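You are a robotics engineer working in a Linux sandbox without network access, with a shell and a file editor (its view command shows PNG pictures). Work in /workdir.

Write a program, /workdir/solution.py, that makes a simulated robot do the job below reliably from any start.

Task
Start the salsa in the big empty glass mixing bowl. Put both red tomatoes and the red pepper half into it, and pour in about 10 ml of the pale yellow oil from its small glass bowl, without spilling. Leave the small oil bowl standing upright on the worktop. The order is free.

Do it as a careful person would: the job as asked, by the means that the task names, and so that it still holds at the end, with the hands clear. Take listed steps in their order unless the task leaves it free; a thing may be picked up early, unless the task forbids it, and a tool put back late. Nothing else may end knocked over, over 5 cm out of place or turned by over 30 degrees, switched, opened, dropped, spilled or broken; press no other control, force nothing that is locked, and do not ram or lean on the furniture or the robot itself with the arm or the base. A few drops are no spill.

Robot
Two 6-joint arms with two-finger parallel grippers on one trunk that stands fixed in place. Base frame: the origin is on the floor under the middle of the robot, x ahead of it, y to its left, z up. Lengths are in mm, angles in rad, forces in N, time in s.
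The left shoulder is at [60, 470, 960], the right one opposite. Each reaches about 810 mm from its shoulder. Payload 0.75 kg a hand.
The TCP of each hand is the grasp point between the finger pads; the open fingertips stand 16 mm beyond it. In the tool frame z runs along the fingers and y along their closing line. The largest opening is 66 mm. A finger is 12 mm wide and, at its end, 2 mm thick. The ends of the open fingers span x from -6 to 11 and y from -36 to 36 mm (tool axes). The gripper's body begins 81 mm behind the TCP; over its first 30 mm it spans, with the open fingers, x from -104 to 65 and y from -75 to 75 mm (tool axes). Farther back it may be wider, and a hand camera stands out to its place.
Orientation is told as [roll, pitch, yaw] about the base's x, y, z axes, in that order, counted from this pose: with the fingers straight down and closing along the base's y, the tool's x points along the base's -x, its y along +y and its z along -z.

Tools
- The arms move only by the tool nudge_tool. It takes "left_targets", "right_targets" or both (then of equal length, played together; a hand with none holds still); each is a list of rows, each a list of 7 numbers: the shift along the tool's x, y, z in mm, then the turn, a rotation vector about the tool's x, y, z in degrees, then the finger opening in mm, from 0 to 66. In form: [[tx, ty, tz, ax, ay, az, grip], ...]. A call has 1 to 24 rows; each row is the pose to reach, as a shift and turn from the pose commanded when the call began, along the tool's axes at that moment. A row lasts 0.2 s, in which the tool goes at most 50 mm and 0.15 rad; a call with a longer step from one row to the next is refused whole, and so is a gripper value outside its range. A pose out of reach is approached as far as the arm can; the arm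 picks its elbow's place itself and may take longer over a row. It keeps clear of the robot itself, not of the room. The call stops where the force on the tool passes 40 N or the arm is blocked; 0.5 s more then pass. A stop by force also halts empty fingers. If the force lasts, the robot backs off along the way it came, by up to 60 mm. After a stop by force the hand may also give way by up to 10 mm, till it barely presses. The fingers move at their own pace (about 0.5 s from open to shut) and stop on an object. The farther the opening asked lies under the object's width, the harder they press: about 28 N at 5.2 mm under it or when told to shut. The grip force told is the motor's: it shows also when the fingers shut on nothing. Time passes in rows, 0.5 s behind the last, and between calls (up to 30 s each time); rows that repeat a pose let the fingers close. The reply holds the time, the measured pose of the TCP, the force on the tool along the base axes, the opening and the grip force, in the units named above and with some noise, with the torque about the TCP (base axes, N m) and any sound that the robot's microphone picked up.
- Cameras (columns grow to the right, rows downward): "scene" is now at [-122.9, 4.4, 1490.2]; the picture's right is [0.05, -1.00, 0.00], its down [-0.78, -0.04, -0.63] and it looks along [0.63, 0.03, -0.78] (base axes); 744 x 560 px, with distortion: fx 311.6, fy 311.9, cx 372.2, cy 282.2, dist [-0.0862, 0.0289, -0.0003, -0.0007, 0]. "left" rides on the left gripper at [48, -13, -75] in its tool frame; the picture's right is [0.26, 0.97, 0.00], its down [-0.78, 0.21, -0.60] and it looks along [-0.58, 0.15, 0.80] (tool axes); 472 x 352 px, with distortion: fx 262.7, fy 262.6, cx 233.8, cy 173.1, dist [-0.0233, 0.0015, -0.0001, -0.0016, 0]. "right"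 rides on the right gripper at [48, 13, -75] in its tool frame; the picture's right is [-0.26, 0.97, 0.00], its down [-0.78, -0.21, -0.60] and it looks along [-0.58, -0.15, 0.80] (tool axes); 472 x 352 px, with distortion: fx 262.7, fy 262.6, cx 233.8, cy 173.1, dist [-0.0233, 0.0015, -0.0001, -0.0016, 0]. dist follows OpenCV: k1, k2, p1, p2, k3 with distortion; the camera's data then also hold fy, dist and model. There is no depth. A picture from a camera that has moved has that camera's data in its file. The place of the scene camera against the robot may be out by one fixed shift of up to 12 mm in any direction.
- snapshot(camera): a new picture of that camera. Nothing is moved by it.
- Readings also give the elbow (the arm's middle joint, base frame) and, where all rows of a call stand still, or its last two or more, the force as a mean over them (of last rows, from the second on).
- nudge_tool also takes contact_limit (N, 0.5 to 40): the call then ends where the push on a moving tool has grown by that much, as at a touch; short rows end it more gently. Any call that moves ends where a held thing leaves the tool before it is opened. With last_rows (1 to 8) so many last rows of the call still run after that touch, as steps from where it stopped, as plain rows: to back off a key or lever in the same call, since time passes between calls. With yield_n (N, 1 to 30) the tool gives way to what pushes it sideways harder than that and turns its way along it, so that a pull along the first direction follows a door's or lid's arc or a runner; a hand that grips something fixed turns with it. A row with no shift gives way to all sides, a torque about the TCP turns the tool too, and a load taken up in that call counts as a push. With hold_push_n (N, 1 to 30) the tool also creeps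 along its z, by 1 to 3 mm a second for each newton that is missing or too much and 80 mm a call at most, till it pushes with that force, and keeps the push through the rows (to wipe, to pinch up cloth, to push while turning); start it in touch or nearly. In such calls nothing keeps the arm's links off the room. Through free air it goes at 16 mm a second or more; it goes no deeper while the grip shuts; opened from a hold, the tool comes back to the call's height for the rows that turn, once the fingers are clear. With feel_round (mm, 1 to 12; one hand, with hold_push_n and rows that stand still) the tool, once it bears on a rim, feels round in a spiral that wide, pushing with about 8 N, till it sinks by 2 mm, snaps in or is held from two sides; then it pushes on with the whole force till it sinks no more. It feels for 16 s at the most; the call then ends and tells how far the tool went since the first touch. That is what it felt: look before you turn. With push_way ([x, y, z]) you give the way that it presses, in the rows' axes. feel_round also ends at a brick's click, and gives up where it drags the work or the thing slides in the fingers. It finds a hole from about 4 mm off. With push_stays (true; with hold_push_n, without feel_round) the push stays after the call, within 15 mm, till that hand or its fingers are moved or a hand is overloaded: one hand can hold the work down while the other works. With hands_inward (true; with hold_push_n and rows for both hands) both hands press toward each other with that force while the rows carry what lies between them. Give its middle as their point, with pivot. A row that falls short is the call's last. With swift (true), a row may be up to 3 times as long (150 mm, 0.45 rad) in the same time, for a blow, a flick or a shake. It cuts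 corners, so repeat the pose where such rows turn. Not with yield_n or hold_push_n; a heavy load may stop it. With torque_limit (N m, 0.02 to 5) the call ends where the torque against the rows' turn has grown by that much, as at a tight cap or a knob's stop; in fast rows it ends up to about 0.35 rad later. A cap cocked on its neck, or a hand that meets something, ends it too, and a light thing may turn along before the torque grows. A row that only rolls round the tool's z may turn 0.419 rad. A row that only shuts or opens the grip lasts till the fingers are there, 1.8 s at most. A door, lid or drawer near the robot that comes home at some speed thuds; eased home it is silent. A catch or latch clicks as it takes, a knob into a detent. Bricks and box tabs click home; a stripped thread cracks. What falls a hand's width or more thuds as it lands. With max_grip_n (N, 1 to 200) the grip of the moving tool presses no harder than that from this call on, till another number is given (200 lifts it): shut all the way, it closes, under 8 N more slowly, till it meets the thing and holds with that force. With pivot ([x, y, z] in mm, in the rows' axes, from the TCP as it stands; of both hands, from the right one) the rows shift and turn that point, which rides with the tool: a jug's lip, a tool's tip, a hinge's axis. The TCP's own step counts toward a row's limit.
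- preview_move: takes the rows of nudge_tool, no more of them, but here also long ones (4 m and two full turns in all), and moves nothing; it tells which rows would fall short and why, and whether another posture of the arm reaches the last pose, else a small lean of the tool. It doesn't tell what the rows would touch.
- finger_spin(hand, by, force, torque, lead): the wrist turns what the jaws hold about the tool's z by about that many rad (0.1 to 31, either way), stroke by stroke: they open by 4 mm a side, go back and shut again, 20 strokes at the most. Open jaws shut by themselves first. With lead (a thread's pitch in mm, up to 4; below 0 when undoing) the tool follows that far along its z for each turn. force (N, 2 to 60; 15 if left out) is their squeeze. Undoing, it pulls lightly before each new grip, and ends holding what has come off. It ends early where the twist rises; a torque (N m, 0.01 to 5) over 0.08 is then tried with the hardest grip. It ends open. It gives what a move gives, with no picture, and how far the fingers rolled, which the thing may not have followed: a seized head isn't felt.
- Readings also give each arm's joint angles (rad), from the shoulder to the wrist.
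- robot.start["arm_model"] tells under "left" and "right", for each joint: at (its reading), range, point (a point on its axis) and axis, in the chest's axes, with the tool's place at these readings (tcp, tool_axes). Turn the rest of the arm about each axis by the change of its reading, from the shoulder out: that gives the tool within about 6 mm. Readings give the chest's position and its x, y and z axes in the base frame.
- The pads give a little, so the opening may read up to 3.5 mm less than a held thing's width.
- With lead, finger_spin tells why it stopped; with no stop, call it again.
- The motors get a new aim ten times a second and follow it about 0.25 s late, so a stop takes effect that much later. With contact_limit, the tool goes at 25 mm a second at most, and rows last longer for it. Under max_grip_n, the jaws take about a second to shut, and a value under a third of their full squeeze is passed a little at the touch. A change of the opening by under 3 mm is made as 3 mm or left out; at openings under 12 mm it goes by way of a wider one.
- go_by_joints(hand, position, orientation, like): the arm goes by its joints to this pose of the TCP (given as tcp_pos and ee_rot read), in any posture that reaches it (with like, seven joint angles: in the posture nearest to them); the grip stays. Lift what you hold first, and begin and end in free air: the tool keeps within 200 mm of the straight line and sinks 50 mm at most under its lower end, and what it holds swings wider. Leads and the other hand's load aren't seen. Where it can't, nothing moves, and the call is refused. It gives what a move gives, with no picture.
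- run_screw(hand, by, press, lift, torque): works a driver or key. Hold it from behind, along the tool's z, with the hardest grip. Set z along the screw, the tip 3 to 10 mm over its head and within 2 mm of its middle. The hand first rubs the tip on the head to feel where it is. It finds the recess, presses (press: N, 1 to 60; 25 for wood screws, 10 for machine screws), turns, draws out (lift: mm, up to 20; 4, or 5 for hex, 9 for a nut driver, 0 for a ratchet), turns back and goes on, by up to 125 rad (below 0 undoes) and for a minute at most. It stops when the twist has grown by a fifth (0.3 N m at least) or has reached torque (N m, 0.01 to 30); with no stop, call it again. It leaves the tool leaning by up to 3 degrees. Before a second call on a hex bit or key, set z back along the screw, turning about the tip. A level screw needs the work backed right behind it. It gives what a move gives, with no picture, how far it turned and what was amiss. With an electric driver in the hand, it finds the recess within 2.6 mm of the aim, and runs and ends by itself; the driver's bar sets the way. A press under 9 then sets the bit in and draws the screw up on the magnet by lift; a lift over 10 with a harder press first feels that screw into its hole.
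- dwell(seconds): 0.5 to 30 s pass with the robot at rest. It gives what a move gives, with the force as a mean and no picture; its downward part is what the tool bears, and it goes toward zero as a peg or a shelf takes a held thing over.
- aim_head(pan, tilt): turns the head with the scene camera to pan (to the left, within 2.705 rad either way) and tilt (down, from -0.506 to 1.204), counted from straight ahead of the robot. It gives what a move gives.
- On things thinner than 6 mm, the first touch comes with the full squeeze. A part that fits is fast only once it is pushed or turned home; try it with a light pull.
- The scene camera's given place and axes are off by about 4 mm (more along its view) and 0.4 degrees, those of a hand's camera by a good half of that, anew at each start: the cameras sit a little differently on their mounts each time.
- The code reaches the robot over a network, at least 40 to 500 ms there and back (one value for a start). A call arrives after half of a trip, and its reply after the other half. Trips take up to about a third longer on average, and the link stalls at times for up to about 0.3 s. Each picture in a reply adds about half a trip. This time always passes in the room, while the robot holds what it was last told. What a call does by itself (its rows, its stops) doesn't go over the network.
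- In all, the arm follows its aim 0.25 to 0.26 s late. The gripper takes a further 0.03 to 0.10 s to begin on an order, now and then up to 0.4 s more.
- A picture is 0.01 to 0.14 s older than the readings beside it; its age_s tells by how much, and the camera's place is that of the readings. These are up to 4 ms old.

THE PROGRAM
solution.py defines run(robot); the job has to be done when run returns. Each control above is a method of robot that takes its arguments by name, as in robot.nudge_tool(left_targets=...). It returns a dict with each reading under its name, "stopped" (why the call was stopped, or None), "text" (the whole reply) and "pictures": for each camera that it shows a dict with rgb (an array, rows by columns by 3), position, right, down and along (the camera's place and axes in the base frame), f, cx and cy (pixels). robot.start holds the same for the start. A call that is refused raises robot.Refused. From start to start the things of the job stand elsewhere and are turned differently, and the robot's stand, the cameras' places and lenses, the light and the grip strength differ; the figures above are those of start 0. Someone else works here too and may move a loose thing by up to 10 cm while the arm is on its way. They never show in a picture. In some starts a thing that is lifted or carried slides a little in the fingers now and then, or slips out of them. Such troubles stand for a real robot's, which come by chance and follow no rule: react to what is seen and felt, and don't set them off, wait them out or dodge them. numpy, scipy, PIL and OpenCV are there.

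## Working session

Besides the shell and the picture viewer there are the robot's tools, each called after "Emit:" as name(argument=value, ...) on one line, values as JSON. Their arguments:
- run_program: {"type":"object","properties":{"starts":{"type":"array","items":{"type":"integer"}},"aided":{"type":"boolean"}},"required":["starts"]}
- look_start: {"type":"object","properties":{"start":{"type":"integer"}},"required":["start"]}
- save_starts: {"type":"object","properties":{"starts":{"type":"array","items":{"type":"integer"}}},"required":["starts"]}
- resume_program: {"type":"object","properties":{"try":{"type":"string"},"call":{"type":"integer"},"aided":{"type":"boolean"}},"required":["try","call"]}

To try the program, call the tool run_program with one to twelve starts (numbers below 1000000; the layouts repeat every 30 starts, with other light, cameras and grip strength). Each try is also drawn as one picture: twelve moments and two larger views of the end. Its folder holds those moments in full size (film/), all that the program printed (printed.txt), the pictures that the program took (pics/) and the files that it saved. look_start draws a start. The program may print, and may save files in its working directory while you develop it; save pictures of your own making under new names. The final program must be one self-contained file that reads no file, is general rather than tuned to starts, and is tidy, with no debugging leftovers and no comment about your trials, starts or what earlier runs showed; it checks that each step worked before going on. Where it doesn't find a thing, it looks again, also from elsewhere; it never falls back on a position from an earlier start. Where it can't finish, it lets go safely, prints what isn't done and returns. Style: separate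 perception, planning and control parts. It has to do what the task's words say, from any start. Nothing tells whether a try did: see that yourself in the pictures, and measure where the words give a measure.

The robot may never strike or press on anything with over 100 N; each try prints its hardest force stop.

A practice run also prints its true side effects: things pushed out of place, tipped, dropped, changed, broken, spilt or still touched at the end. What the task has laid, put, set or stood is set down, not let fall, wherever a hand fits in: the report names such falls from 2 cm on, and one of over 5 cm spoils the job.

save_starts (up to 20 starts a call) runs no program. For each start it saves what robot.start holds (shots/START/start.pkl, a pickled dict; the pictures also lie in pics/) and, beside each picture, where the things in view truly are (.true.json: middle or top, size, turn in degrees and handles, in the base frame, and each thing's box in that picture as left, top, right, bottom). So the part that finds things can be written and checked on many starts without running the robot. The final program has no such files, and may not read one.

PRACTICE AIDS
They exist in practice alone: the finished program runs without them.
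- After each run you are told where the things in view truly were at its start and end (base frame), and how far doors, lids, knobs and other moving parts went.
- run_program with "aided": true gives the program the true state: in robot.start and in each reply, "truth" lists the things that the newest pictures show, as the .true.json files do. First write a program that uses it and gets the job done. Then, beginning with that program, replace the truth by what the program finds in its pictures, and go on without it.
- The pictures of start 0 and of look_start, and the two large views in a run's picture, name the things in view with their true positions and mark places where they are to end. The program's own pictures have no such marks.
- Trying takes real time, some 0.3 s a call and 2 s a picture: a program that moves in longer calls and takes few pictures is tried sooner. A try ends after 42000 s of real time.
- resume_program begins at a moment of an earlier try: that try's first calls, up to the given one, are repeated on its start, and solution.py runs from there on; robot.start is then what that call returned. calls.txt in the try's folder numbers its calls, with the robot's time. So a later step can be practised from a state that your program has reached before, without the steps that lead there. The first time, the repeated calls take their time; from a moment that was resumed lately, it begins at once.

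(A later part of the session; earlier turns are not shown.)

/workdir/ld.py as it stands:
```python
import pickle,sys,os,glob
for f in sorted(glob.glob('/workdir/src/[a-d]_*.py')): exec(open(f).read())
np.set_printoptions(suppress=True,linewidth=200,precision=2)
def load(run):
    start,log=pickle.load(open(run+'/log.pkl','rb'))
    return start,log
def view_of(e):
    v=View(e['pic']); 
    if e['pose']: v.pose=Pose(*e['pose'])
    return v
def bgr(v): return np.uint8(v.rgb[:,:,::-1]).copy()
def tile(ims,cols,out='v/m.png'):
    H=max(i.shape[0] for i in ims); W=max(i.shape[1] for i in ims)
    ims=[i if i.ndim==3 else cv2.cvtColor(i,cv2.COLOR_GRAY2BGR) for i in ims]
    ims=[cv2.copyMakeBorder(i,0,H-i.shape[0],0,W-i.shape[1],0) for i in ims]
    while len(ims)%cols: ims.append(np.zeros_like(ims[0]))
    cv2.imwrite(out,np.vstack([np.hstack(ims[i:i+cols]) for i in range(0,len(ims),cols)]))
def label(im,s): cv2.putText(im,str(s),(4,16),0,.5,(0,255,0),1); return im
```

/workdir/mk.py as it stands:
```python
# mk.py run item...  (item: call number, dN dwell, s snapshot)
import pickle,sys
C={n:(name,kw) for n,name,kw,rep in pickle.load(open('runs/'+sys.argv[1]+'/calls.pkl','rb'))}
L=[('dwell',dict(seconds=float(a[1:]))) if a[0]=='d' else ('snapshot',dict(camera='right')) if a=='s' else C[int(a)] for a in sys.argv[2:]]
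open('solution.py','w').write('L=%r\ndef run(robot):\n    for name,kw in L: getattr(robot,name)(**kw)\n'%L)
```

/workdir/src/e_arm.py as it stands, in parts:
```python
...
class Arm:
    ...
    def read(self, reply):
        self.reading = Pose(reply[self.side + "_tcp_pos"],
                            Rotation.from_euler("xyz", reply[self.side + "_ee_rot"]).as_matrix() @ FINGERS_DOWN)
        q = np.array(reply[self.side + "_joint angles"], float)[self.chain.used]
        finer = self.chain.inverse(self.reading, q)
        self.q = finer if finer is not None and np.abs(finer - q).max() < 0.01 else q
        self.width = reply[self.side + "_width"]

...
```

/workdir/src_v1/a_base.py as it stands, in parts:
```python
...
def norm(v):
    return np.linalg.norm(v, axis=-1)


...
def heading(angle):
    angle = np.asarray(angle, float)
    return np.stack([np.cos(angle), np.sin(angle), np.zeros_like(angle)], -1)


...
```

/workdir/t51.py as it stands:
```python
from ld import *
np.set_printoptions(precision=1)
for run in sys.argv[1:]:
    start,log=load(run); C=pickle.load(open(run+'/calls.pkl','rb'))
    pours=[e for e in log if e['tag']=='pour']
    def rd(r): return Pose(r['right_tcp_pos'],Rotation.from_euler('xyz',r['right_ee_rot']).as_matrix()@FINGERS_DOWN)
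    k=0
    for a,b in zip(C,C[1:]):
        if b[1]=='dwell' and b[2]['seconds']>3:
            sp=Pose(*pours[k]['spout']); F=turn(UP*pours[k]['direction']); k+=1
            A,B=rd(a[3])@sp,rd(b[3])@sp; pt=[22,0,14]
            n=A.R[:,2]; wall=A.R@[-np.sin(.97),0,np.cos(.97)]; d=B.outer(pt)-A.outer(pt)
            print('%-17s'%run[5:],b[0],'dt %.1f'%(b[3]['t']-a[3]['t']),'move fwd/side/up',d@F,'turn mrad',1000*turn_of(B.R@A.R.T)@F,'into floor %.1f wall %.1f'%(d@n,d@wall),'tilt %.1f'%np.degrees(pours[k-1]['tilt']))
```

```bash
cd /workdir && cat runs/047_start49/printed.txt | cut -c1-150 | sed -n 20,48p; cat runs/047_start49/calls.txt | sed -n 28,50p | cut -c1-100; grep -n "measure_oil\|pouring_tilt" runs/026_start*/printed.txt | cut -c1-110 | head -40; cat shots/0/pics/000_scene.true.json | head -c 1500
```

```text
[22] TAKE oil bowl 3.4 20.9
PEEK taken 3.4
[24 33s] go pinch_oil_bowl r [ 478. -276.  950.] lean 0.30 sp 116 calls 1 err [-1.4 -0.5 -4.8] [-0.4  0.6 -0.1] w 3.4 F 10
[25 36s] go pinch_oil_bowl r [ 478. -276. 1056.] lean 0.30 sp 67 calls 1 err [-1.7  1.2 -0.6] [0.1 0.3 0.1] w 3.4 F 2
PEEK lifted 3.4
   pouring_tilt 41.95712933697213
[28 45s] go enter_bowl r [ 353.   -8. 1055.] lean 0.30 sp 24 calls 2 err [ 1.2  1.5 -3.8] [-0.5 -0.2  0.1] w 3.4 F 16
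[29] look r True upd [ 1.  -0.6  0.8] [ 0.1 -0.  -0.2] scale 1.0034+-0.0032
   survey True bowl [448.  20.] oil [ 498. -311.] [('pep', 460, -166), ('tom', 489, 262), ('tom', 549, 190)]
[32 52s] go enter_bowl r [ 366.   11. 1058.] lean 0.34 sp 27 calls 2 err [-0.3  0.4 -2.4] [-0.4 -0.  -0. ] w 3.4 F 1
   survey True bowl [448.  20.] oil [ 498. -311.] [('pep', 460, -166), ('tom', 488, 262), ('tom', 550, 190)]
   pouring_tilt 42.16246887367322
PEEK 17 3.4
[35 59s] go tip_oil_bowl r [ 372.    2. 1078.] lean 0.66 sp 55 calls 1 err [ 1.7 -1.5  1.7] [ 0.3 -0.4 -0.5] w 3.4 F 14
PEEK full 3.4
[38 69s] go tip_oil_bowl r [ 366.   11. 1058.] lean 0.34 sp 27 calls 1 err [-0.5 -1.5  2. ] [-0.3 -0.2  0.2] w 3.4 F 2
PEEK back 3.4
[40 73s] go put_down r [ 355.   -8. 1053.] lean 0.30 sp 26 calls 1 err [-0.1  0.2  0.2] [ 0.2  0.  -0.1] w 3.4 F 12
[42 82s] go put_down r [ 477. -277. 1055.] lean 0.30 sp 68 calls 2 err [-0.6  0.6  1.7] [ 0.6 -0.2 -0.1] w 3.4 F 9
[43] look r True upd [-0.9 -0.9 -0.5] [-0.  -0.   0.1] scale 1.0035+-0.0030
[44 86s] go put_down r [ 477. -277.  949.] lean 0.30 sp 115 calls 1 err [ 1.2 -0.2  1.4] [ 0.1 -0.2 -0.2] w 3.4 F 5
[45 89s] go put_down r [ 477. -277.  937.] lean 0.30 sp 121 calls 1 err [-0.1 -0.3  0.3] [-0.  -0.1 -0.1] w 3.4 F 11
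[46] LETGO 3.4 -> 22.4
[47 94s] go put_down r [ 470. -266. 1037.] lean 0.30 sp 78 calls 1 err [-1.9  0.7  2.4] [0.6 0.2 0.5] w 22.4 F 10
[48 96s] go look_at r [ 498. -317. 1037.] lean 0.15 sp 51 calls 1 err [ 0.4 -0.7 -0.5] [ 0.  -0.1  0.1] w 66.1 F 20
[49] look r True upd [-0.3 -0.1  0.1] [-0.   0.1  0. ] scale 1.0037+-0.0030
   survey True bowl [452.  20.] oil [ 494. -310.] [('pep', 461, -166), ('tom', 489, 262), ('tom', 549, 190)]
   measure_oil [ 498.07 -312.53] 16.40 ml share 1.00
[51 99s] go look_at r [ 498. -319. 1037.] lean 0.15 sp 50 calls 1 err [0.7 0.6 2.3] [ 0.1 -0.2 -0.1] w 66.1 F 15
28 45.4 s nudge_tool
29 45.6 s snapshot
30 46.4 s snapshot
31 50.9 s nudge_tool
32 52.5 s nudge_tool
33 52.7 s snapshot
34 53.4 s snapshot
35 58.8 s nudge_tool
36 64.0 s dwell
37 64.3 s snapshot
38 69.2 s nudge_tool
39 69.4 s snapshot
40 73.0 s nudge_tool
41 78.6 s nudge_tool
42 81.6 s nudge_tool
43 81.8 s snapshot
44 86.2 s nudge_tool
45 89.0 s nudge_tool
46 90.5 s nudge_tool
47 93.5 s nudge_tool
48 96.5 s nudge_tool
49 96.8 s snapshot
50 97.7 s snapshot
runs/026_start0/printed.txt:8:   measure_oil [ 489.16 -298.52] 28.43 ml share 0.82
runs/026_start0/printed.txt:12:   measure_oil [ 489.04 -298.58] 28.13 ml share 0.92
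runs/026_start0/printed.txt:13:   pouring_tilt 41.946822516579076
runs/026_start0/printed.txt:17:   measure_oil [ 488.77 -298.15] 28.29 ml share 0.62
runs/026_start0/printed.txt:20:   measure_oil [ 489.24 -298.4 ] 28.43 ml share 0.47
runs/026_start0/printed.txt:24:   pouring_tilt 41.92082522431705
runs/026_start0/printed.txt:30:   pouring_tilt 41.669771396262405
runs/026_start0/printed.txt:44:   measure_oil None
runs/026_start0/printed.txt:48:   measure_oil None
runs/026_start0/printed.txt:52:   measure_oil None
runs/026_start0/printed.txt:56:   measure_oil None
runs/026_start0/printed.txt:60:   measure_oil None
runs/026_start0/printed.txt:64:   measure_oil None
runs/026_start0/printed.txt:71:   measure_oil None
runs/026_start0/printed.txt:75:   measure_oil None
runs/026_start0/printed.txt:79:   measure_oil None
runs/026_start0/printed.txt:83:   measure_oil None
runs/026_start0/printed.txt:87:   measure_oil None
runs/026_start0/printed.txt:91:   measure_oil None
runs/026_start0/printed.txt:98:   measure_oil None
runs/026_start0/printed.txt:102:   measure_oil None
runs/026_start0/printed.txt:106:   measure_oil None
runs/026_start0/printed.txt:110:   measure_oil None
runs/026_start0/printed.txt:114:   measure_oil None
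runs/026_start0/printed.txt:118:   measure_oil None
runs/026_start0/printed.txt:140:   measure_oil None
runs/026_start0/printed.txt:144:   measure_oil None
runs/026_start0/printed.txt:148:   measure_oil None
runs/026_start0/printed.txt:152:   measure_oil None
runs/026_start0/printed.txt:156:   measure_oil None
runs/026_start0/printed.txt:160:   measure_oil None
runs/026_start22/printed.txt:8:   measure_oil [ 552.81 -325.2 ] 26.66 ml share 0.97
runs/026_start22/printed.txt:12:   measure_oil [ 553.03 -325.41] 26.43 ml share 0.97
runs/026_start22/printed.txt:13:   pouring_tilt 43.39814653633493
runs/026_start22/printed.txt:17:   measure_oil [ 552.37 -323.85] 27.04 ml share 0.64
runs/026_start22/printed.txt:20:   measure_oil [ 552.9  -323.65] 26.94 ml share 0.49
runs/026_start22/printed.txt:24:   pouring_tilt 43.36621860871302
runs/026_start22/printed.txt:30:   pouring_tilt 43.031617962257826
runs/026_start22/printed.txt:44:   measure_oil None
runs/026_start22/printed.txt:48:   measure_oil None
{"time_s": 0.0, "things": [{"name": "tomato", "centre": [459.0, 216.0, 923.0], "corners": [[481.0, 203.0, 923.0], [473.0, 236.0, 925.0], [441.0, 233.0, 923.0], [442.0, 197.0, 921.0]], "top_z": 944.0, "box": [293, 232, 313, 250]}, {"name": "glass mixing bowl", "centre": [402.0, 9.0, 949.0], "size": [210.0, 210.0, 99.0], "yaw": -164.0, "tilt": 0, "foot_top_z": [900.0, 999.0], "box": [336, 209, 428, 285]}, {"name": "tomato", "centre": [545.0, 285.0, 921.0], "corners": [[567.0, 273.0, 920.0], [557.0, 306.0, 922.0], [523.0, 297.0, 920.0], [534.0, 262.0, 921.0]], "top_z": 944.0, "box": [277, 210, 295, 228]}, {"name": "red pepper half", "centre": [361.0, -213.0, 916.0], "size": [66.0, 63.0, 31.0], "yaw": -127.0, "tilt": 0, "foot_top_z": [900.0, 931.0], "box": [461, 265, 490, 289]}, {"name":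 "oil bowl", "centre": [492.0, -301.0, 919.0], "size": [87.0, 87.0, 38.0], "yaw": -16.0, "tilt": 0, "foot_top_z": [900.0, 938.0], "box": [483, 227, 517, 254]}, {"name": "speckled worktop", "top": [740.0, 0.0, 900.0], "size": [2120.0, 840.0], "yaw": -90.0, "box": [-5, 126, 747, 326]}, {"name": "teaspoon", "centre": [460.0, 700.0, 907.0], "size": [140.0, 29.0, 14.0], "yaw": -82.0, "tilt": 0, "foot_top_z": [900.0, 914.0], "handles": [[457.0, 719.0, 907.0]], "box": [115, 234, 162, 243]}, {"name": "pastry brush", "centre": [540.0, 720.0, 906.0], "size": [206.0, 36.0, 11.0], "yaw": -75.0, "tilt": 0, "foot_top_z": [900.0, 911.0], "handles": [[530.0, 757.0, 905.0]], "box": [110, 210, 183, 228]}]}
```

```bash
cd /workdir && ls runs/053_start49/pics runs/058_start49/pics | tr '\n' ' '; cat mkside.py; python3 t51.py runs/047_start{0,22,37,41,46,49} runs/042_start{0,22,37,41,46,3,30,33,35}
```

```text
runs/053_start49/pics: 043_right.json 043_right.png 044_right.json 044_right.png 047_right.json 047_right.png 049_right.json 049_right.png 051_right.json 051_right.png 054_right.json 054_right.png 056_right.json 056_right.png 059_right.json 059_right.png  runs/058_start49/pics: 043_right.json 043_right.png 049_right.json 049_right.png 051_right.json 051_right.png 054_right.json 054_right.png 056_right.json 056_right.png 059_right.json 059_right.png 061_right.json 061_right.png 064_right.json 064_right.png 068_right.json 068_right.png # mkside.py run chunk calls... : replays calls in chunks while the left camera watches
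import pickle,sys
C={n:(name,kw) for n,name,kw,rep in pickle.load(open(sys.argv[1]+'/calls.pkl','rb'))}
open('solution.py','w').write(open('src/a_base.py').read()+'''
C=%r
CH=%d
def run(robot):
    k=[0]
    def snap(tag):
        r=robot.snapshot(camera='left'); k[0]+=1
        cv2.imwrite('x%%02d_%%s.png'%%(k[0],tag),r['pictures']['left']['rgb'][:,:,::-1])
        print(tag,r['t'],[(t['centre'],t['yaw'],t['tilt']) for t in r.get('truth',[]) if t['name']=='oil bowl'])
    R=tool_axes(-np.pi/2,0.5)
    robot.go_by_joints(hand='left',position=[410,300,1120],orientation=list(Rotation.from_matrix(R@FINGERS_DOWN).as_euler('xyz')))
    robot.go_by_joints(hand='left',position=[410,150,1050],orientation=list(Rotation.from_matrix(R@FINGERS_DOWN).as_euler('xyz')))
    snap('start')
    for n,name,kw in C:
        if name=='dwell':
            for s in (1,2,5): robot.dwell(seconds=s); snap('dwell%%d'%%s)
            continue
        P=[Pose(np.zeros(3),np.eye(3))]+[Pose(row[:3],turn(np.radians(row[3:6]))) for row in kw['right_targets']]
        ch=CH if n in (38,40) else 24
        for a in range(0,len(P)-1,ch):
            Q=P[a:a+ch+1]
            robot.nudge_tool(right_targets=[[*map(float,d.p),*map(float,np.degrees(turn_of(d.R))),0.] for d in (Q[0].inverse()@p for p in Q[1:])])
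            snap('%%d_%%d'%%(n,a))
'''%([(int(n),*C[int(n)]) for n in sys.argv[3:]],int(sys.argv[2])))
047_start0        37 dt 5.1 move fwd/side/up [ 0.3 -0.5 -1.6] turn mrad [-2.4 -1.  -2.9] into floor -1.0 wall -1.6 tilt 40.9
047_start22       35 dt 5.1 move fwd/side/up [ 0.4 -0.  -1.4] turn mrad [-3.1 -2.1 -2. ] into floor -0.7 wall -1.5 tilt 41.7
047_start37       44 dt 5.1 move fwd/side/up [ 0.3 -0.1 -1.3] turn mrad [-3.   0.1  0.7] into floor -0.8 wall -1.3 tilt 40.5
047_start41       31 dt 5.2 move fwd/side/up [ 0.5  0.  -1.4] turn mrad [-2.2 -1.3 -0.8] into floor -0.8 wall -1.5 tilt 40.9
047_start46       36 dt 5.3 move fwd/side/up [ 0.4 -0.2 -1. ] turn mrad [-2.2 -1.4  1.1] into floor -0.5 wall -1.0 tilt 40.5
047_start46       75 dt 5.2 move fwd/side/up [ 0.6 -0.  -1. ] turn mrad [-0.3 -3.1 -0.6] into floor -0.4 wall -1.1 tilt 42.7
047_start49       36 dt 5.2 move fwd/side/up [ 0.  -0.5 -1.9] turn mrad [-3.8 -0.6  0.3] into floor -1.5 wall -1.8 tilt 41.2
042_start0        41 dt 8.6 move fwd/side/up [ 0.7 -0.5  0.6] turn mrad [ 0.8  1.8 -2. ] into floor 0.9 wall 0.4 tilt 41.0
042_start22       37 dt 8.6 move fwd/side/up [ 1.1 -0.4  1.1] turn mrad [ 1.1  2.8 -2. ] into floor 1.6 wall 0.9 tilt 41.9
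042_start37       44 dt 8.6 move fwd/side/up [ 1.  -0.6  1.2] turn mrad [ 2.9 -0.1 -3.7] into floor 1.6 wall 0.9 tilt 40.5
042_start41       39 dt 8.7 move fwd/side/up [ 0.6 -0.7  1. ] turn mrad [ 2.2  1.2 -3.2] into floor 1.1 wall 0.8 tilt 41.2
042_start46       39 dt 8.8 move fwd/side/up [ 1.  -0.1  0.9] turn mrad [ 2.8  3.3 -1.1] into floor 1.3 wall 0.5 tilt 40.6
042_start3        40 dt 8.7 move fwd/side/up [ 0.7 -0.8  0.9] turn mrad [-0.1  6.1  3.4] into floor 1.1 wall 0.7 tilt 40.7
042_start30       38 dt 8.7 move fwd/side/up [ 0.5 -0.9  0.7] turn mrad [ 0.7 -0.3 -2.6] into floor 0.9 wall 0.5 tilt 41.0
042_start33       40 dt 8.7 move fwd/side/up [ 0.7 -0.3  1.8] turn mrad [ 2.8  2.4 -0.9] into floor 1.9 wall 1.5 tilt 39.3
042_start35       37 dt 8.8 move fwd/side/up [ 1.  -0.3  0.9] turn mrad [ 0.7  1.9 -2. ] into floor 1.3 wall 0.6 tilt 40.8
```

```bash
cd /workdir && python3 mk.py 047_start49 35 36 38 d3 s && cat solution.py | cut -c1-200
```

```text
L=[('nudge_tool', {'right_targets': [[-1.6722059211194236, -2.798197205114914, -17.7872177782385, 1.19268431914975, -1.93157728196584, 0.055064573190710994, 0.0], [-1.550924096779231, -3.0878663501533
def run(robot):
    for name,kw in L: getattr(robot,name)(**kw)
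```

Emit:
resume_program(try="047_start49", call=34)

```text
start 49: the program ran to its end; ended at 73 s after 5 calls; force stops 0; side effects: spilled 3 ml or g; oil bowl is still touched; something was spilt; picture: runs/060_start49/film.png
truly, at the start (base frame, mm): tomato middle [487.0, 254.0, 923.0]; glass mixing bowl middle [453.0, 12.0, 949.0], turned 170.0 degrees; tomato middle [548.0, 184.0, 921.0]; red pepper half middle [465.0, -177.0, 916.0], turned 10.0 degrees; oil bowl middle [500.0, -317.0, 919.0], turned 148.0 degrees; speckled worktop top [740.0, 0.0, 900.0], turned -90.0 degrees; teaspoon middle [460.0, 700.0, 907.0], turned -82.0 degrees; pastry brush middle [540.0, 720.0, 906.0], turned -75.0 degrees; kitchen scale tare button middle [458.0, -781.0, 919.0], slid to -0.0 (shut 0.0, open 2.0); kitchen scale middle [540.0, -720.0, 909.0], turned -86.0 degrees
truly, at the end (base frame, mm): tomato middle [487.0, 254.0, 923.0]; glass mixing bowl middle [453.0, 12.0, 949.0], turned 170.0 degrees; tomato middle [548.0, 184.0, 921.0]; red pepper half middle [465.0, -177.0, 916.0], turned 10.0 degrees; oil bowl middle [403.0, 15.0, 1030.0], turned -146.0 degrees; stock cube middle [679.0, -94.0, 923.0], turned -90.0 degrees; teaspoon middle [460.0, 700.0, 907.0], turned -82.0 degrees; pepper bowl middle [687.0, -158.0, 937.0], turned -90.0 degrees; spring onion middle [731.0, 67.0, 923.0], turned -162.0 degrees; spring onion middle [735.0, 44.0, 922.0], turned -159.0 degrees; spring onion middle [747.0, 30.0, 922.0], turned -152.0 degrees; yellow pepper half middle [757.0, -1.0, 933.0], turned -162.0 degrees; paprika bowl middle [746.0, -93.0, 937.0], turned -90.0 degrees; chopping board middle [748.0, -50.0, 909.0], turned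 -78.0 degrees; pastry brush middle [540.0, 720.0, 906.0], turned -75.0 degrees
truly, parts that move: kitchen scale tare button slides from 0 (shut) to 2 (open) mm: -0 at the start, -0 to -0 on the way, -0 at the end
```

```bash
cd /workdir && python3 mk.py 047_start49 35 36 d3 s
```

```text
(no output)
```

Emit:
resume_program(try="047_start49", call=34)

```text
start 49: the program ran to its end; ended at 68 s after 4 calls; force stops 0; side effects: oil bowl tipped; spilled 3 ml or g; oil bowl is still touched; something was spilt; picture: runs/061_start49/film.png
truly, at the start (base frame, mm): tomato middle [487.0, 254.0, 923.0]; glass mixing bowl middle [453.0, 12.0, 949.0], turned 170.0 degrees; tomato middle [548.0, 184.0, 921.0]; red pepper half middle [465.0, -177.0, 916.0], turned 10.0 degrees; oil bowl middle [500.0, -317.0, 919.0], turned 148.0 degrees; speckled worktop top [740.0, 0.0, 900.0], turned -90.0 degrees; teaspoon middle [460.0, 700.0, 907.0], turned -82.0 degrees; pastry brush middle [540.0, 720.0, 906.0], turned -75.0 degrees; kitchen scale tare button middle [458.0, -781.0, 919.0], slid to -0.0 (shut 0.0, open 2.0); kitchen scale middle [540.0, -720.0, 909.0], turned -86.0 degrees
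truly, at the end (base frame, mm): tomato middle [487.0, 254.0, 923.0]; glass mixing bowl middle [453.0, 12.0, 949.0], turned 170.0 degrees; tomato middle [548.0, 184.0, 921.0]; red pepper half middle [465.0, -177.0, 916.0], turned 10.0 degrees; oil bowl middle [405.0, 13.0, 1054.0], turned -147.0 degrees; speckled worktop top [740.0, 0.0, 900.0], turned -90.0 degrees; teaspoon middle [460.0, 700.0, 907.0], turned -82.0 degrees; pepper bowl middle [687.0, -158.0, 937.0], turned -90.0 degrees; spring onion middle [731.0, 67.0, 923.0], turned -162.0 degrees; spring onion middle [735.0, 44.0, 922.0], turned -159.0 degrees; spring onion middle [747.0, 30.0, 922.0], turned -152.0 degrees; yellow pepper half middle [757.0, -1.0, 933.0], turned -162.0 degrees; chopping board middle [748.0, -50.0, 909.0], turned -78.0 degrees; pastry brush middle [540.0, 720.0, 906.0], turned -75.0 degrees
truly, parts that move: kitchen scale tare button slides from 0 (shut) to 2 (open) mm: -0 at the start, -0 to -0 on the way, -0 at the end
```

```bash
cd /workdir && cat > t52.py <<'E'
from ld import *
import json,re
np.set_printoptions(precision=0)
for run in sys.argv[1:]:
    start,log=load(run); s=run.split('start')[1]
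    txt=open(run+'/printed.txt').read()
    bowls=[np.array(list(map(float,m.split()))) for m in re.findall(r'survey True bowl \[([^\]]*)\]',txt)]
    b=np.median(bowls,0)
    for e in log:
        if e['tag']=='pour':
            d=heading(e['direction'])[:2]; o=e['lip'][:2]-b
            print('%-13s'%run[5:],'lip',o,'r %.0f'%norm(o),'along %.0f side %.0f'%(o@d,np.cross(d,o)),'dir %.0f'%np.degrees(e['direction']),'tilt %.1f'%np.degrees(e['tilt']),re.findall(r'POURED.*',txt))
E
python3 t52.py runs/047_start{0,37,22,41,46,49} runs/042_start{3,30,33,35,0,22,37,41,46} 2>&1 | grep -v Deprec | cut -c1-170
```

```text
  print('%-13s'%run[5:],'lip',o,'r %.0f'%norm(o),'along %.0f side %.0f'%(o@d,np.cross(d,o)),'dir %.0f'%np.degrees(e['direction']),'tilt %.1f'%np.degrees(e['tilt']),re.fin
047_start0    lip [  0. -25.] r 25 along 20 side -15 dir -53 tilt 40.9 ['POURED 9.928192889498078 [np.float64(28.3), np.float64(18.3)]']
047_start37   lip [-22. -36.] r 42 along 11 side -40 dir -46 tilt 40.5 ['POURED 9.456309274125207 [np.float64(28.8), np.float64(19.3)]']
047_start22   lip [0. 0.] r 0 along 0 side 0 dir -97 tilt 41.7 ['POURED 11.187335452955184 [np.float64(27.0), np.float64(15.8)]']
047_start41   lip [0. 0.] r 0 along 0 side 0 dir -63 tilt 40.9 ['POURED 10.598636645230748 [np.float64(28.1), np.float64(17.5)]']
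047_start46   lip [0. 0.] r 0 along 0 side 0 dir -93 tilt 40.5 ['POURED 13.282039378645733 [np.float64(28.7), np.float64(21.4), np.float64(15.4)]']
047_start46   lip [0. 0.] r 0 along 0 side 0 dir -92 tilt 42.7 ['POURED 13.282039378645733 [np.float64(28.7), np.float64(21.4), np.float64(15.4)]']
047_start49   lip [-27. -33.] r 42 along 12 side -40 dir -56 tilt 41.2 ['POURED 11.988758500483254 [np.float64(28.3), np.float64(16.3)]']
042_start3    lip [-31. -28.] r 42 along 32 side -28 dir -97 tilt 40.7 ['POURED 8.287399860553599 28.72634631949185 20.43894645893825']
042_start30   lip [  0. -25.] r 25 along 21 side -14 dir -56 tilt 41.0 ['POURED 10.359930573221956 28.164656500546595 17.80472592732464']
042_start33   lip [-32. -28.] r 42 along 30 side -29 dir -95 tilt 39.3 ['POURED 6.8358138389228 30.16286052852279 23.32704668959999']
042_start35   lip [ -0. -25.] r 25 along 23 side -10 dir -67 tilt 40.8 ['POURED 6.630046860806701 28.522283554528357 21.892236693721657']
042_start0    lip [  0. -25.] r 25 along 21 side -14 dir -55 tilt 41.0 ['POURED 9.778424820036573 28.280930359186723 18.50250553915015']
042_start22   lip [0. 0.] r 0 along 0 side 0 dir -96 tilt 41.9 ['POURED 10.481010205121422 27.127799526359134 16.646789321237712']
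042_start37   lip [-22. -36.] r 42 along 12 side -40 dir -47 tilt 40.5 ['POURED 8.86701491421476 28.78705304150733 19.92003812729257']
042_start41   lip [0. 0.] r 0 along 0 side 0 dir -62 tilt 41.2 ['POURED 9.92439846643001 28.03541507264468 18.11101660621467']
042_start46   lip [0. 0.] r 0 along 0 side 0 dir -93 tilt 40.6 ['POURED 9.163515322917313 28.738770335046816 19.575255012129503']
```

```bash
cd /workdir && for r in 027 028 029 030 031 032 033 034 035 036 038; do d=runs/${r}_start22; echo "== $r $(wc -l < $d/calls.txt) calls; $(ls $d | tr '\n' ' ' | cut -c1-260)"; tail -n 12 $d/calls.txt | cut -c1-40 | tr '\n' ';'; echo; head -c 500 $d/printed.txt; echo; done 2>&1 | cut -c1-420; sed -n 22,42p runs/026_start22/printed.txt | cut -c1-150; grep -n "LIP_HEIGHT" runs/0{24,26,37}_start22/solution.py | cut -c1-200
```

```text
== 027 45 calls; calls.txt film film.png pics printed.txt solution.py x01_start.png x02_31.png x03_32.png x04_33.png x05_34_dwell1.png x06_34_dwell2.png x07_34_dwell5.png x08_35.png 
34 53.6 s nudge_tool;35 53.8 s snapshot;36 56.5 s nudge_tool;37 56.6 s snapshot;38 58.3 s dwell;39 58.5 s snapshot;40 61.2 s dwell;41 61.3 s snapshot;42 67.0 s dwell;43 67.1 s snapshot;44 71.4 s nudge_tool;45 71.6 s snapshot;
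31 t: 51.6
left_tcp_pos: [300.2, 470.9, 1158.3]
left_ee_rot: [-0.002, 0.011, 0.001]
left_contact_force: [-0.3, -0.3, 0.2]
left_wrist_torque: [0.03, -0.01, 0.04]
left_width: 65.9
left_finger_force: 0.1
left_joint angles: [-0.005, -0.333, 0.0, 1.583, 0.002, 1.904, -0.003]
left_elbow: [18.0, 470.1, 1263.1]
right_tcp_pos: [438.7, -66.8, 1049.6]
right_ee_rot: [-0.079, -0.648, 0.909]
right_contact_force: [13.9, 17.3, 2.5]
right_wrist_torque: [-0.29, 0.21, -0.02]
right_width: 3.5
right_finger_force: 25
== 028 32 calls; calls.txt film film.png pics printed.txt solution.py x01.png 
21 29.3 s snapshot;22 31.1 s nudge_tool;23 32.8 s nudge_tool;24 35.6 s nudge_tool;25 40.2 s nudge_tool;26 40.3 s snapshot;27 41.0 s snapshot;28 44.6 s nudge_tool;29 45.7 s nudge_tool;30 45.8 s snapshot;31 51.7 s nudge_tool;32 51.8 s snapshot;

== 029 34 calls; calls.txt film film.png pics printed.txt solution.py x01.png 
23 32.8 s nudge_tool;24 35.6 s nudge_tool;25 40.2 s nudge_tool;26 40.3 s snapshot;27 41.0 s snapshot;28 44.6 s nudge_tool;29 45.7 s nudge_tool;30 45.8 s snapshot;31 51.7 s nudge_tool;32 53.5 s nudge_tool;33 56.2 s nudge_tool;34 56.3 s snapshot;

== 030 36 calls; calls.txt film film.png pics printed.txt solution.py x01.png 
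25 40.2 s nudge_tool;26 40.3 s snapshot;27 41.0 s snapshot;28 44.6 s nudge_tool;29 45.7 s nudge_tool;30 45.8 s snapshot;31 51.7 s nudge_tool;32 53.5 s nudge_tool;33 56.2 s nudge_tool;34 64.8 s dwell;35 69.1 s nudge_tool;36 69.2 s snapshot;

== 031 38 calls; calls.txt film film.png pics printed.txt solution.py x01.png 
27 41.0 s snapshot;28 44.6 s nudge_tool;29 45.7 s nudge_tool;30 45.8 s snapshot;31 51.7 s nudge_tool;32 53.5 s nudge_tool;33 56.2 s nudge_tool;34 64.8 s dwell;35 69.1 s nudge_tool;36 71.7 s dwell;37 74.5 s nudge_tool;38 74.7 s snapshot;

== 032 39 calls; calls.txt film film.png pics printed.txt solution.py x01.png 
28 44.6 s nudge_tool;29 45.7 s nudge_tool;30 45.8 s snapshot;31 51.7 s nudge_tool;32 53.5 s nudge_tool;33 56.2 s nudge_tool;34 64.8 s dwell;35 69.1 s nudge_tool;36 71.7 s dwell;37 74.5 s nudge_tool;38 79.0 s nudge_tool;39 79.2 s snapshot;

== 033 57 calls; calls.txt film film.png pics printed.txt solution.py x01_dwell.png x02_row0.png x03_row1.png x04_row2.png x05_row3.png x06_row4.png x07_row5.png x08_row6.png x09_row7.png x10_row8.png x11_row9.png 
46 77.0 s nudge_tool;47 77.1 s snapshot;48 78.2 s nudge_tool;49 78.3 s snapshot;50 79.3 s nudge_tool;51 79.4 s snapshot;52 80.3 s nudge_tool;53 80.5 s snapshot;54 81.6 s nudge_tool;55 81.8 s snapshot;56 82.7 s nudge_tool;57 82.8 s snapshot;
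dwell None
0 [440.7, -56.4, 1030.1] 3.5 25.2
row0 None
1 [438.7, -57.3, 1032.2] 3.5 24.8
row1 None
2 [438.0, -58.9, 1033.9] 3.5 25.8
row2 None
3 [436.4, -59.5, 1036.4] 3.5 25.4
row3 None
4 [436.1, -61.6, 1039.0] 3.5 24.8
row4 None
5 [430.8, -68.8, 1040.8] 3.5 25.0
row5 None
6 [425.7, -74.9, 1048.8] 3.5 25.5
row6 None
7 [420.9, -82.5, 1054.2] 3.5 25.4
row7 None
8 [416.5, -87.9, 1058.1] 3.5 24.7
row8 None
9 [414.5, -91.2, 1061.7] 3.5 24.9
row9 None

== 034 38 calls; calls.txt film film.png pics printed.txt solution.py x01_up0.png 
27 41.0 s snapshot;28 44.6 s nudge_tool;29 45.7 s nudge_tool;30 45.8 s snapshot;31 51.7 s nudge_tool;32 53.5 s nudge_tool;33 56.2 s nudge_tool;34 64.8 s dwell;35 69.1 s nudge_tool;36 71.7 s dwell;37 74.5 s nudge_tool;38 74.7 s snapshot;
0 74.5 None [415.6, -90.4, 1058.4] 3.2 25.1
up0 tint -0.008

== 035 38 calls; calls.txt film film.png pics printed.txt solution.py x01_up0.png 
27 41.0 s snapshot;28 44.6 s nudge_tool;29 45.7 s nudge_tool;30 45.8 s snapshot;31 51.7 s nudge_tool;32 53.5 s nudge_tool;33 56.2 s nudge_tool;34 64.8 s dwell;35 69.1 s nudge_tool;36 78.7 s dwell;37 81.5 s nudge_tool;38 81.7 s snapshot;
0 81.5 None [416.4, -89.5, 1060.7] 3.2 24.7
up0 tint -0.008

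== 036 61 calls; calls.txt film film.png pics printed.txt solution.py x01_up0.png x02_up1.png x03_up2.png x04_up3.png x05_up4.png x06_up5.png x07_up6.png x08_up7.png 
50 99.5 s nudge_tool;51 99.7 s snapshot;52 102.6 s nudge_tool;53 105.4 s nudge_tool;54 105.6 s snapshot;55 108.5 s nudge_tool;56 111.4 s nudge_tool;57 111.6 s snapshot;58 114.6 s nudge_tool;59 117.5 s nudge_tool;60 117.6 s snapshot;61 120.5 s nudge_tool;
3.8
0 76.0 None [416.1, -88.7, 1059.8] 3.8 11.1
up0 tint 0.122
0 79.0 None [441.7, -52.3, 1007.3] 3.8 10.9
1 81.9 None [413.6, -90.6, 1059.8] 3.8 10.8
up1 tint 0.122
1 84.9 None [442.6, -52.6, 1007.9] 3.8 10.7
2 87.8 None [415.0, -90.4, 1061.0] 3.8 11.1
up2 tint 0.121
2 90.8 None [442.0, -52.5, 1006.9] 3.8 11.1
3 93.7 None [414.5, -90.0, 1057.7] 3.8 11.1
up3 tint 0.120
3 96.7 None [441.5, -53.5, 1007.6] 3.8 11.2
4 99.5 None [414.8, -90.5, 1060.9] 3.8 11.3
up4 tint 0.121
4 102.6 None [442.3, -52.
== 038 56 calls; calls.txt film film.png pics printed.txt solution.py x01_up.png x02_y15.png x03_x15.png x04_y30.png x05_x30.png x06_y48.png x07_x48.png x08_swift70.png x09_swift100.png x10_swift140.png 
45 81.1 s nudge_tool;46 81.2 s snapshot;47 83.1 s nudge_tool;48 83.3 s snapshot;49 85.2 s nudge_tool;50 85.3 s snapshot;51 86.8 s nudge_tool;52 87.0 s snapshot;53 88.5 s nudge_tool;54 88.6 s snapshot;55 91.4 s nudge_tool;56 91.5 s snapshot;
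70.5 None [441.2, -55.8, 1028.7] 3.8 10.6
72.7 None [424.3, -62.1, 1064.0] 3.8 10.9
up tint 0.156
74.9 None [421.3, -62.4, 1068.0] 3.8 10.8
y15 tint 0.169
77.0 None [418.3, -67.6, 1087.2] 3.8 11.1
x15 tint 0.159
79.0 None [418.9, -66.7, 1089.3] 3.8 11.2
y30 tint 0.161
81.1 None [419.6, -68.6, 1087.6] 3.8 10.7
x30 tint 0.159
83.1 None [418.5, -66.3, 1085.5] 3.8 11.1
y48 tint 0.155
85.2 None [416.2, -69.9, 1088.4] 3.8 10.9
x48 tint 0.162
86.8 None [422.3, -63.3, 1078.3] 3.8 10.6
swift70 tint 0.139
[23 33s] go pinch_oil_bowl r [ 515. -313.  950.] lean 0.30 sp 142 calls 1 err [-1.7  0.4 -3.7] [-0.2  0.6  0. ] w 3.5 F 9
[24 36s] go pinch_oil_bowl r [ 515. -313. 1056.] lean 0.30 sp 94 calls 1 err [ 0.  -2.5  0.5] [-0.2 -0.4 -0.4] w 3.5 F 10
   pouring_tilt 43.36621860871302
[25 40s] go enter_bowl r [ 414.  -98. 1057.] lean 0.30 sp 24 calls 1 err [ 1.2 -0.   2.5] [-0.1 -0.4 -0.1] w 3.5 F 30
[26] look r True upd [-2.1 -2.5  0. ] [ 0.   0.  -0.1] scale 0.9975+-0.0028
   survey True bowl [ 460. -128.] oil [ 553. -325.] [('pep', 376, -321), ('tom', 398, 125), ('tom', 515, 122)]
[29 46s] go enter_bowl r [ 439.  -66. 1025.] lean 0.34 sp 50 calls 2 err [-0.2  0.4 -1.7] [ 0.1 -0.1  0.2] w 3.5 F 28
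   survey True bowl [ 460. -126.] oil [ 553. -325.] [('pep', 375, -321), ('tom', 398, 125), ('tom', 515, 122)]
   pouring_tilt 43.031617962257826
[32 54s] go tip_oil_bowl r [ 436.  -76. 1044.] lean 0.65 sp 118 calls 2 err [-0.3 -1.1  2.1] [-0.  -0.  -0.1] w 3.5 F 21
[33 56s] go tip_oil_bowl r [ 435.  -77. 1046.] lean 0.69 sp 126 calls 1 err [-0.5 -0.5  0.7] [-0.3 -0.1 -0.1] w 3.5 F 16
[35 69s] go tip_oil_bowl r [ 439.  -66. 1025.] lean 0.34 sp 50 calls 1 err [ 0.  -0.   0.1] [ 0.2 -0.1  0.6] w 3.5 F 24
[37 74s] go put_down r [ 413. -100. 1059.] lean 0.30 sp 21 calls 1 err [ 0.5 -0.2  1.1] [-0.2 -0.1 -0.2] w 3.2 F 9
[38 79s] go put_down r [ 514. -313. 1057.] lean 0.30 sp 91 calls 1 err [-0.9 -0.2 -0.2] [ 1.1 -0.1 -0.2] w 3.2 F 15
[39] look r True upd [ 1.2  1.5 -0.2] [ 0.   0.1 -0. ] scale 0.9968+-0.0027
[42 85s] go put_down r [ 514. -313.  951.] lean 0.30 sp 138 calls 3 err [ 0.4  0.2 -0.6] [-0.3 -0.   0.3] w 3.2 F 9
[44 88s] go put_down r [ 514. -313.  939.] lean 0.30 sp 143 calls 2 err [ 0.1 -0.5  0. ] [-0.1 -0.  -0. ] w 3.2 F 4
[45] LETGO 3.2 -> 22.4
[46 93s] go put_down r [ 502. -310. 1037.] lean 0.30 sp 110 calls 1 err [-1.3 -0.5 -0.9] [0.1 0.1 0.2] w 22.4 F 8
[47 98s] go look_at r [ 542. -332. 1038.] lean 0.15 sp 48 calls 1 err [ 0.4 -0.5  1.4] [-0.2 -0.  -0.1] w 65.9 F 23
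[48] look r True upd [ 0.1  0.3 -0.3] [ 0. -0. -0.] scale 0.9971+-0.0026
```

```bash
cd /workdir && cat > t53.py <<'E'
from ld import *
ims=[]
for f in sys.argv[2:]:
    im=cv2.imread(f)[0:230,20:340]; im=cv2.resize(im,None,fx=1.1,fy=1.1,interpolation=cv2.INTER_CUBIC)
    ims.append(label(np.uint8(255*(im/255.)**.8),f[5:8]+' '+f.split('/')[-1]))
tile(ims,int(sys.argv[1]))
E
python3 t53.py 5 runs/027_start22/x*.png runs/0{28,29,30,31,32}_start22/x01.png runs/033_start22/x*.png; cat runs/033_start22/solution.py | tail -25 | cut -c1-220; cat runs/036_start22/solution.py | tail -22 | cut -c1-200
```

```text
            step = np.linalg.solve(J.T @ J + 4 * np.eye(6), J.T @ miss)
            q = q + step * min(1.0, 0.4 / np.abs(step).max())
        return None

    def posture(self, pose):
        """The joint angles for this pose with the elbow up and the wrist bent down, or None."""
        q = np.array([bearing(pose.outer(self.wrist) - self.shoulder) * np.sign(self.axes[0, 2]), 0.3, 1.3, 0, 1.3, 0])
        now, axes, _ = self.forward(q)
        q[5] = np.arctan2(axes[5] @ np.cross(now.R[:, 0], pose.R[:, 0]), now.R[:, 0] @ pose.R[:, 0])
        q = self.inverse(pose, q)
        return None if q is None else (q + np.pi) % (2 * np.pi) - np.pi

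ROWS=[[0.3360211641389557, -0.016769558523845762, -0.9389072636631113, 0.1740804283639753, 0.6591127101853111, -0.1376450250716235, 0.0], [0.950014345238791, -0.0578666946627523, -2.7412816999063585, 0.5612067221295128, 
def run(robot):
    k=[0]
    def snap(tag):
        r=robot.snapshot(camera='right'); k[0]+=1
        cv2.imwrite('x%02d_%s.png'%(k[0],tag),r['pictures']['right']['rgb'][:,:,::-1])
        print(tag,r.get('right_width'))
    robot.dwell(seconds=2); snap('dwell')
    last=Pose(np.zeros(3),np.eye(3))
    for i,row in enumerate(ROWS[:-1]):
        p=Pose(row[:3],turn(np.radians(row[3:6]))); d=last.inverse()@p; last=p
        r=robot.nudge_tool(right_targets=[[*map(float,d.p),*map(float,np.degrees(turn_of(d.R))),0.]])
        print(i,r['right_tcp_pos'],r['right_width'],r['right_finger_force']); snap('row%d'%i)
        now, axes, _ = self.forward(q)
        q[5] = np.arctan2(axes[5] @ np.cross(now.R[:, 0], pose.R[:, 0]), now.R[:, 0] @ pose.R[:, 0])
        q = self.inverse(pose, q)
        return None if q is None else (q + np.pi) % (2 * np.pi) - np.pi

ROWS=[[0.3360211641389557, -0.016769558523845762, -0.9389072636631113, 0.1740804283639753, 0.6591127101853111, -0.1376450250716235, 0.0], [0.950014345238791, -0.0578666946627523, -2.7412816999063585, 
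FORCE=9; N=8
def run(robot):
    k=[0]
    def snap(tag):
        r=robot.snapshot(camera='right'); k[0]+=1; rgb=r['pictures']['right']['rgb']
        cv2.imwrite('x%02d_%s.png'%(k[0],tag),rgb[:,:,::-1])
        t=np.log(rgb[85:125,125:175].astype(float)+8)@[-.6,1,-.4]; print(tag,'tint %.3f'%t.mean()); return t.mean()
    robot.dwell(seconds=2)
    if FORCE: print(robot.nudge_tool(right_targets=[[0,0,0,0,0,0,0]]*4,max_grip_n=FORCE)['right_width'])
    P=[Pose(np.zeros(3),np.eye(3))]+[Pose(row[:3],turn(np.radians(row[3:6]))) for row in ROWS]
    def rows(P): return [[*map(float,d.p),*map(float,np.degrees(turn_of(d.R))),0.] for d in (P[0].inverse()@p for p in P[1:])]
    for i in range(N):
        r=robot.nudge_tool(right_targets=rows(P)); print(i,r['t'],r['stopped'],r['right_tcp_pos'],r['right_width'],r['right_finger_force'])
        if snap('up%d'%i)<0.05 or r['stopped']: break
        r=robot.nudge_tool(right_targets=rows(P[::-1])); print(i,r['t'],r['stopped'],r['right_tcp_pos'],r['right_width'],r['right_finger_force'])
        if r['stopped']: break
```

View /workdir/v/m.png

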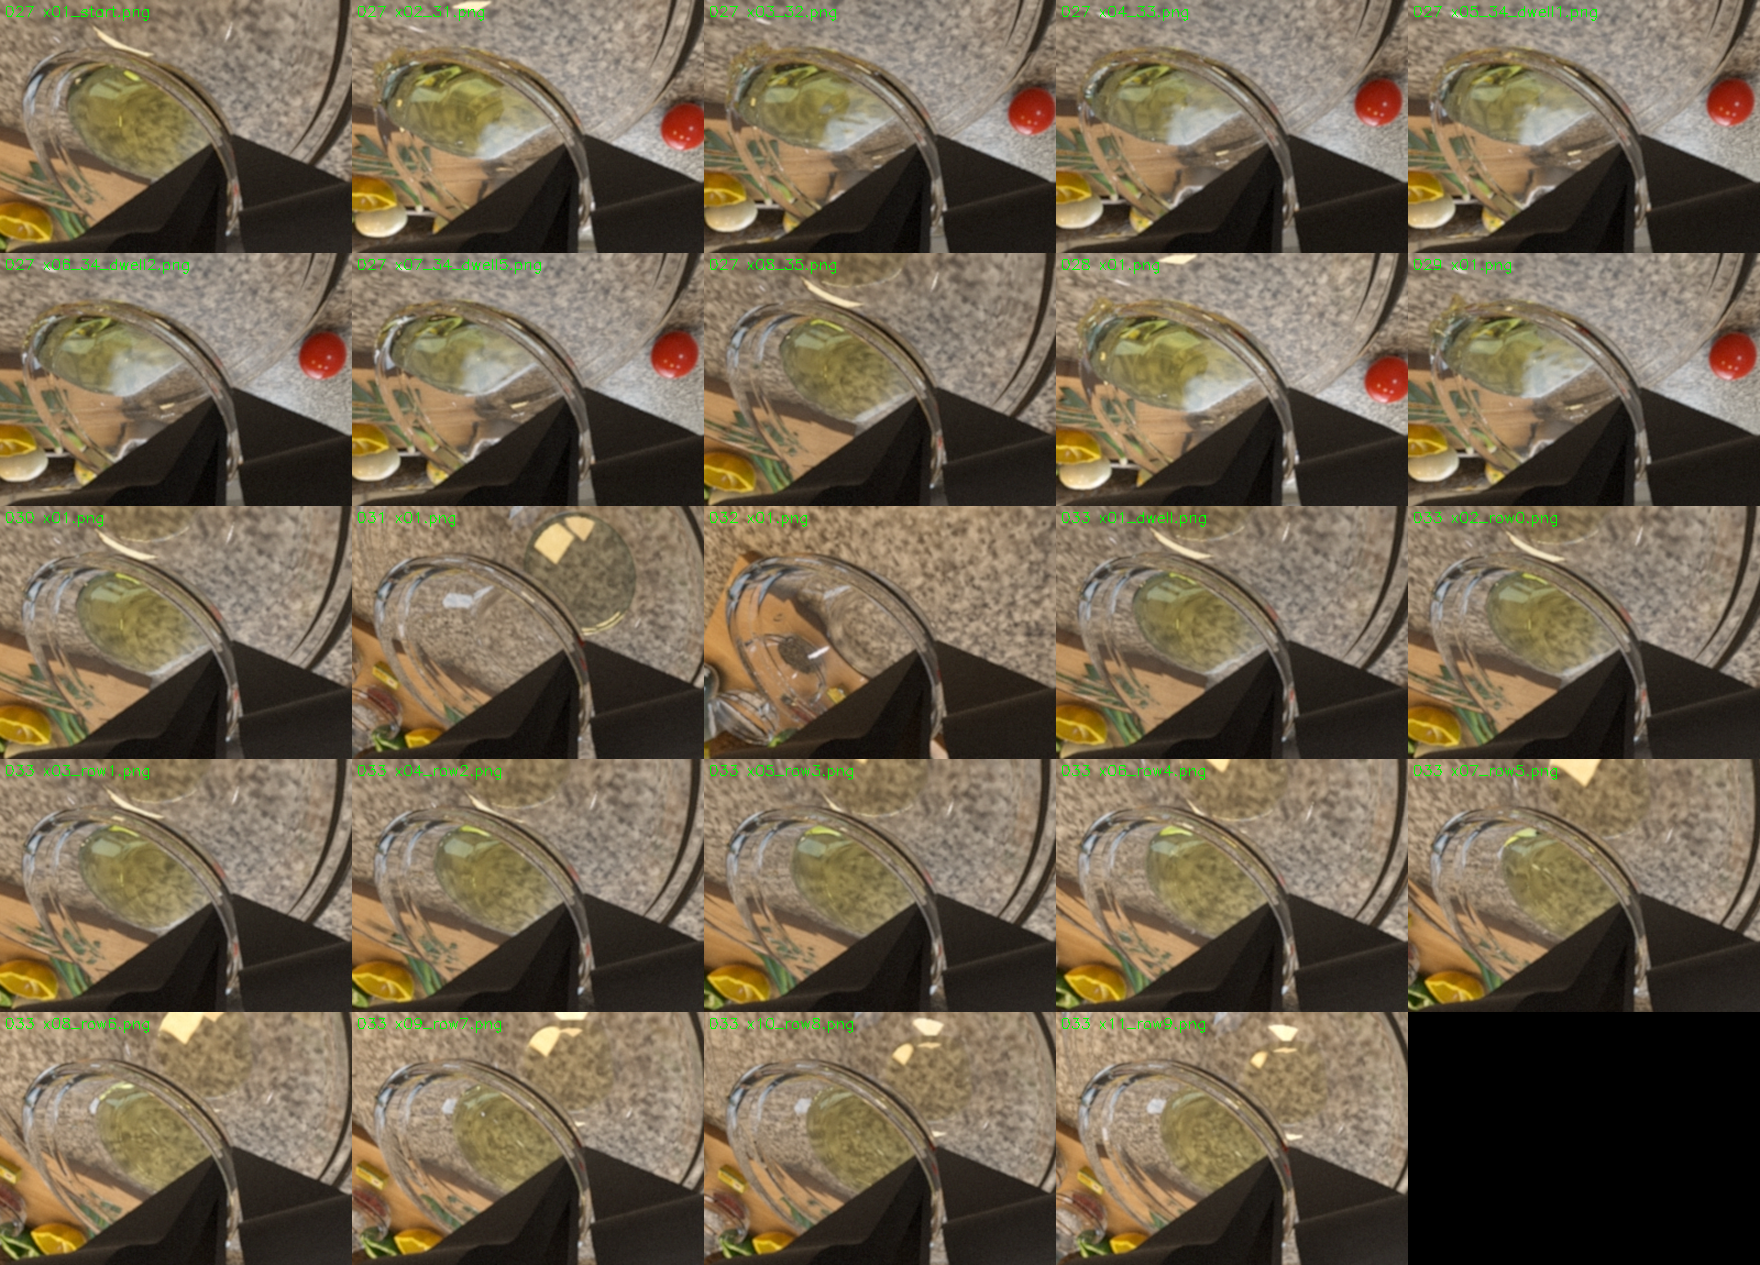

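```bash
cd /workdir && ls runs/061_start49 runs/061_start49/pics runs/061_start49/film; python3 -c "
import cv2
im=cv2.imread('runs/061_start49/film.png'); print(im.shape)"
```

```text
runs/061_start49:
calls.txt
film
film.png
pics
printed.txt
solution.py

runs/061_start49/film:
00_53s.png
01_53s.png
02_59s.png
03_59s.png
04_59s.png
05_59s.png
06_64s.png
07_64s.png
08_64s.png
09_64s.png
10_68s.png
11_68s.png

runs/061_start49/pics:
043_right.json
043_right.png
049_right.json
049_right.png
(1000, 1280, 3)
```

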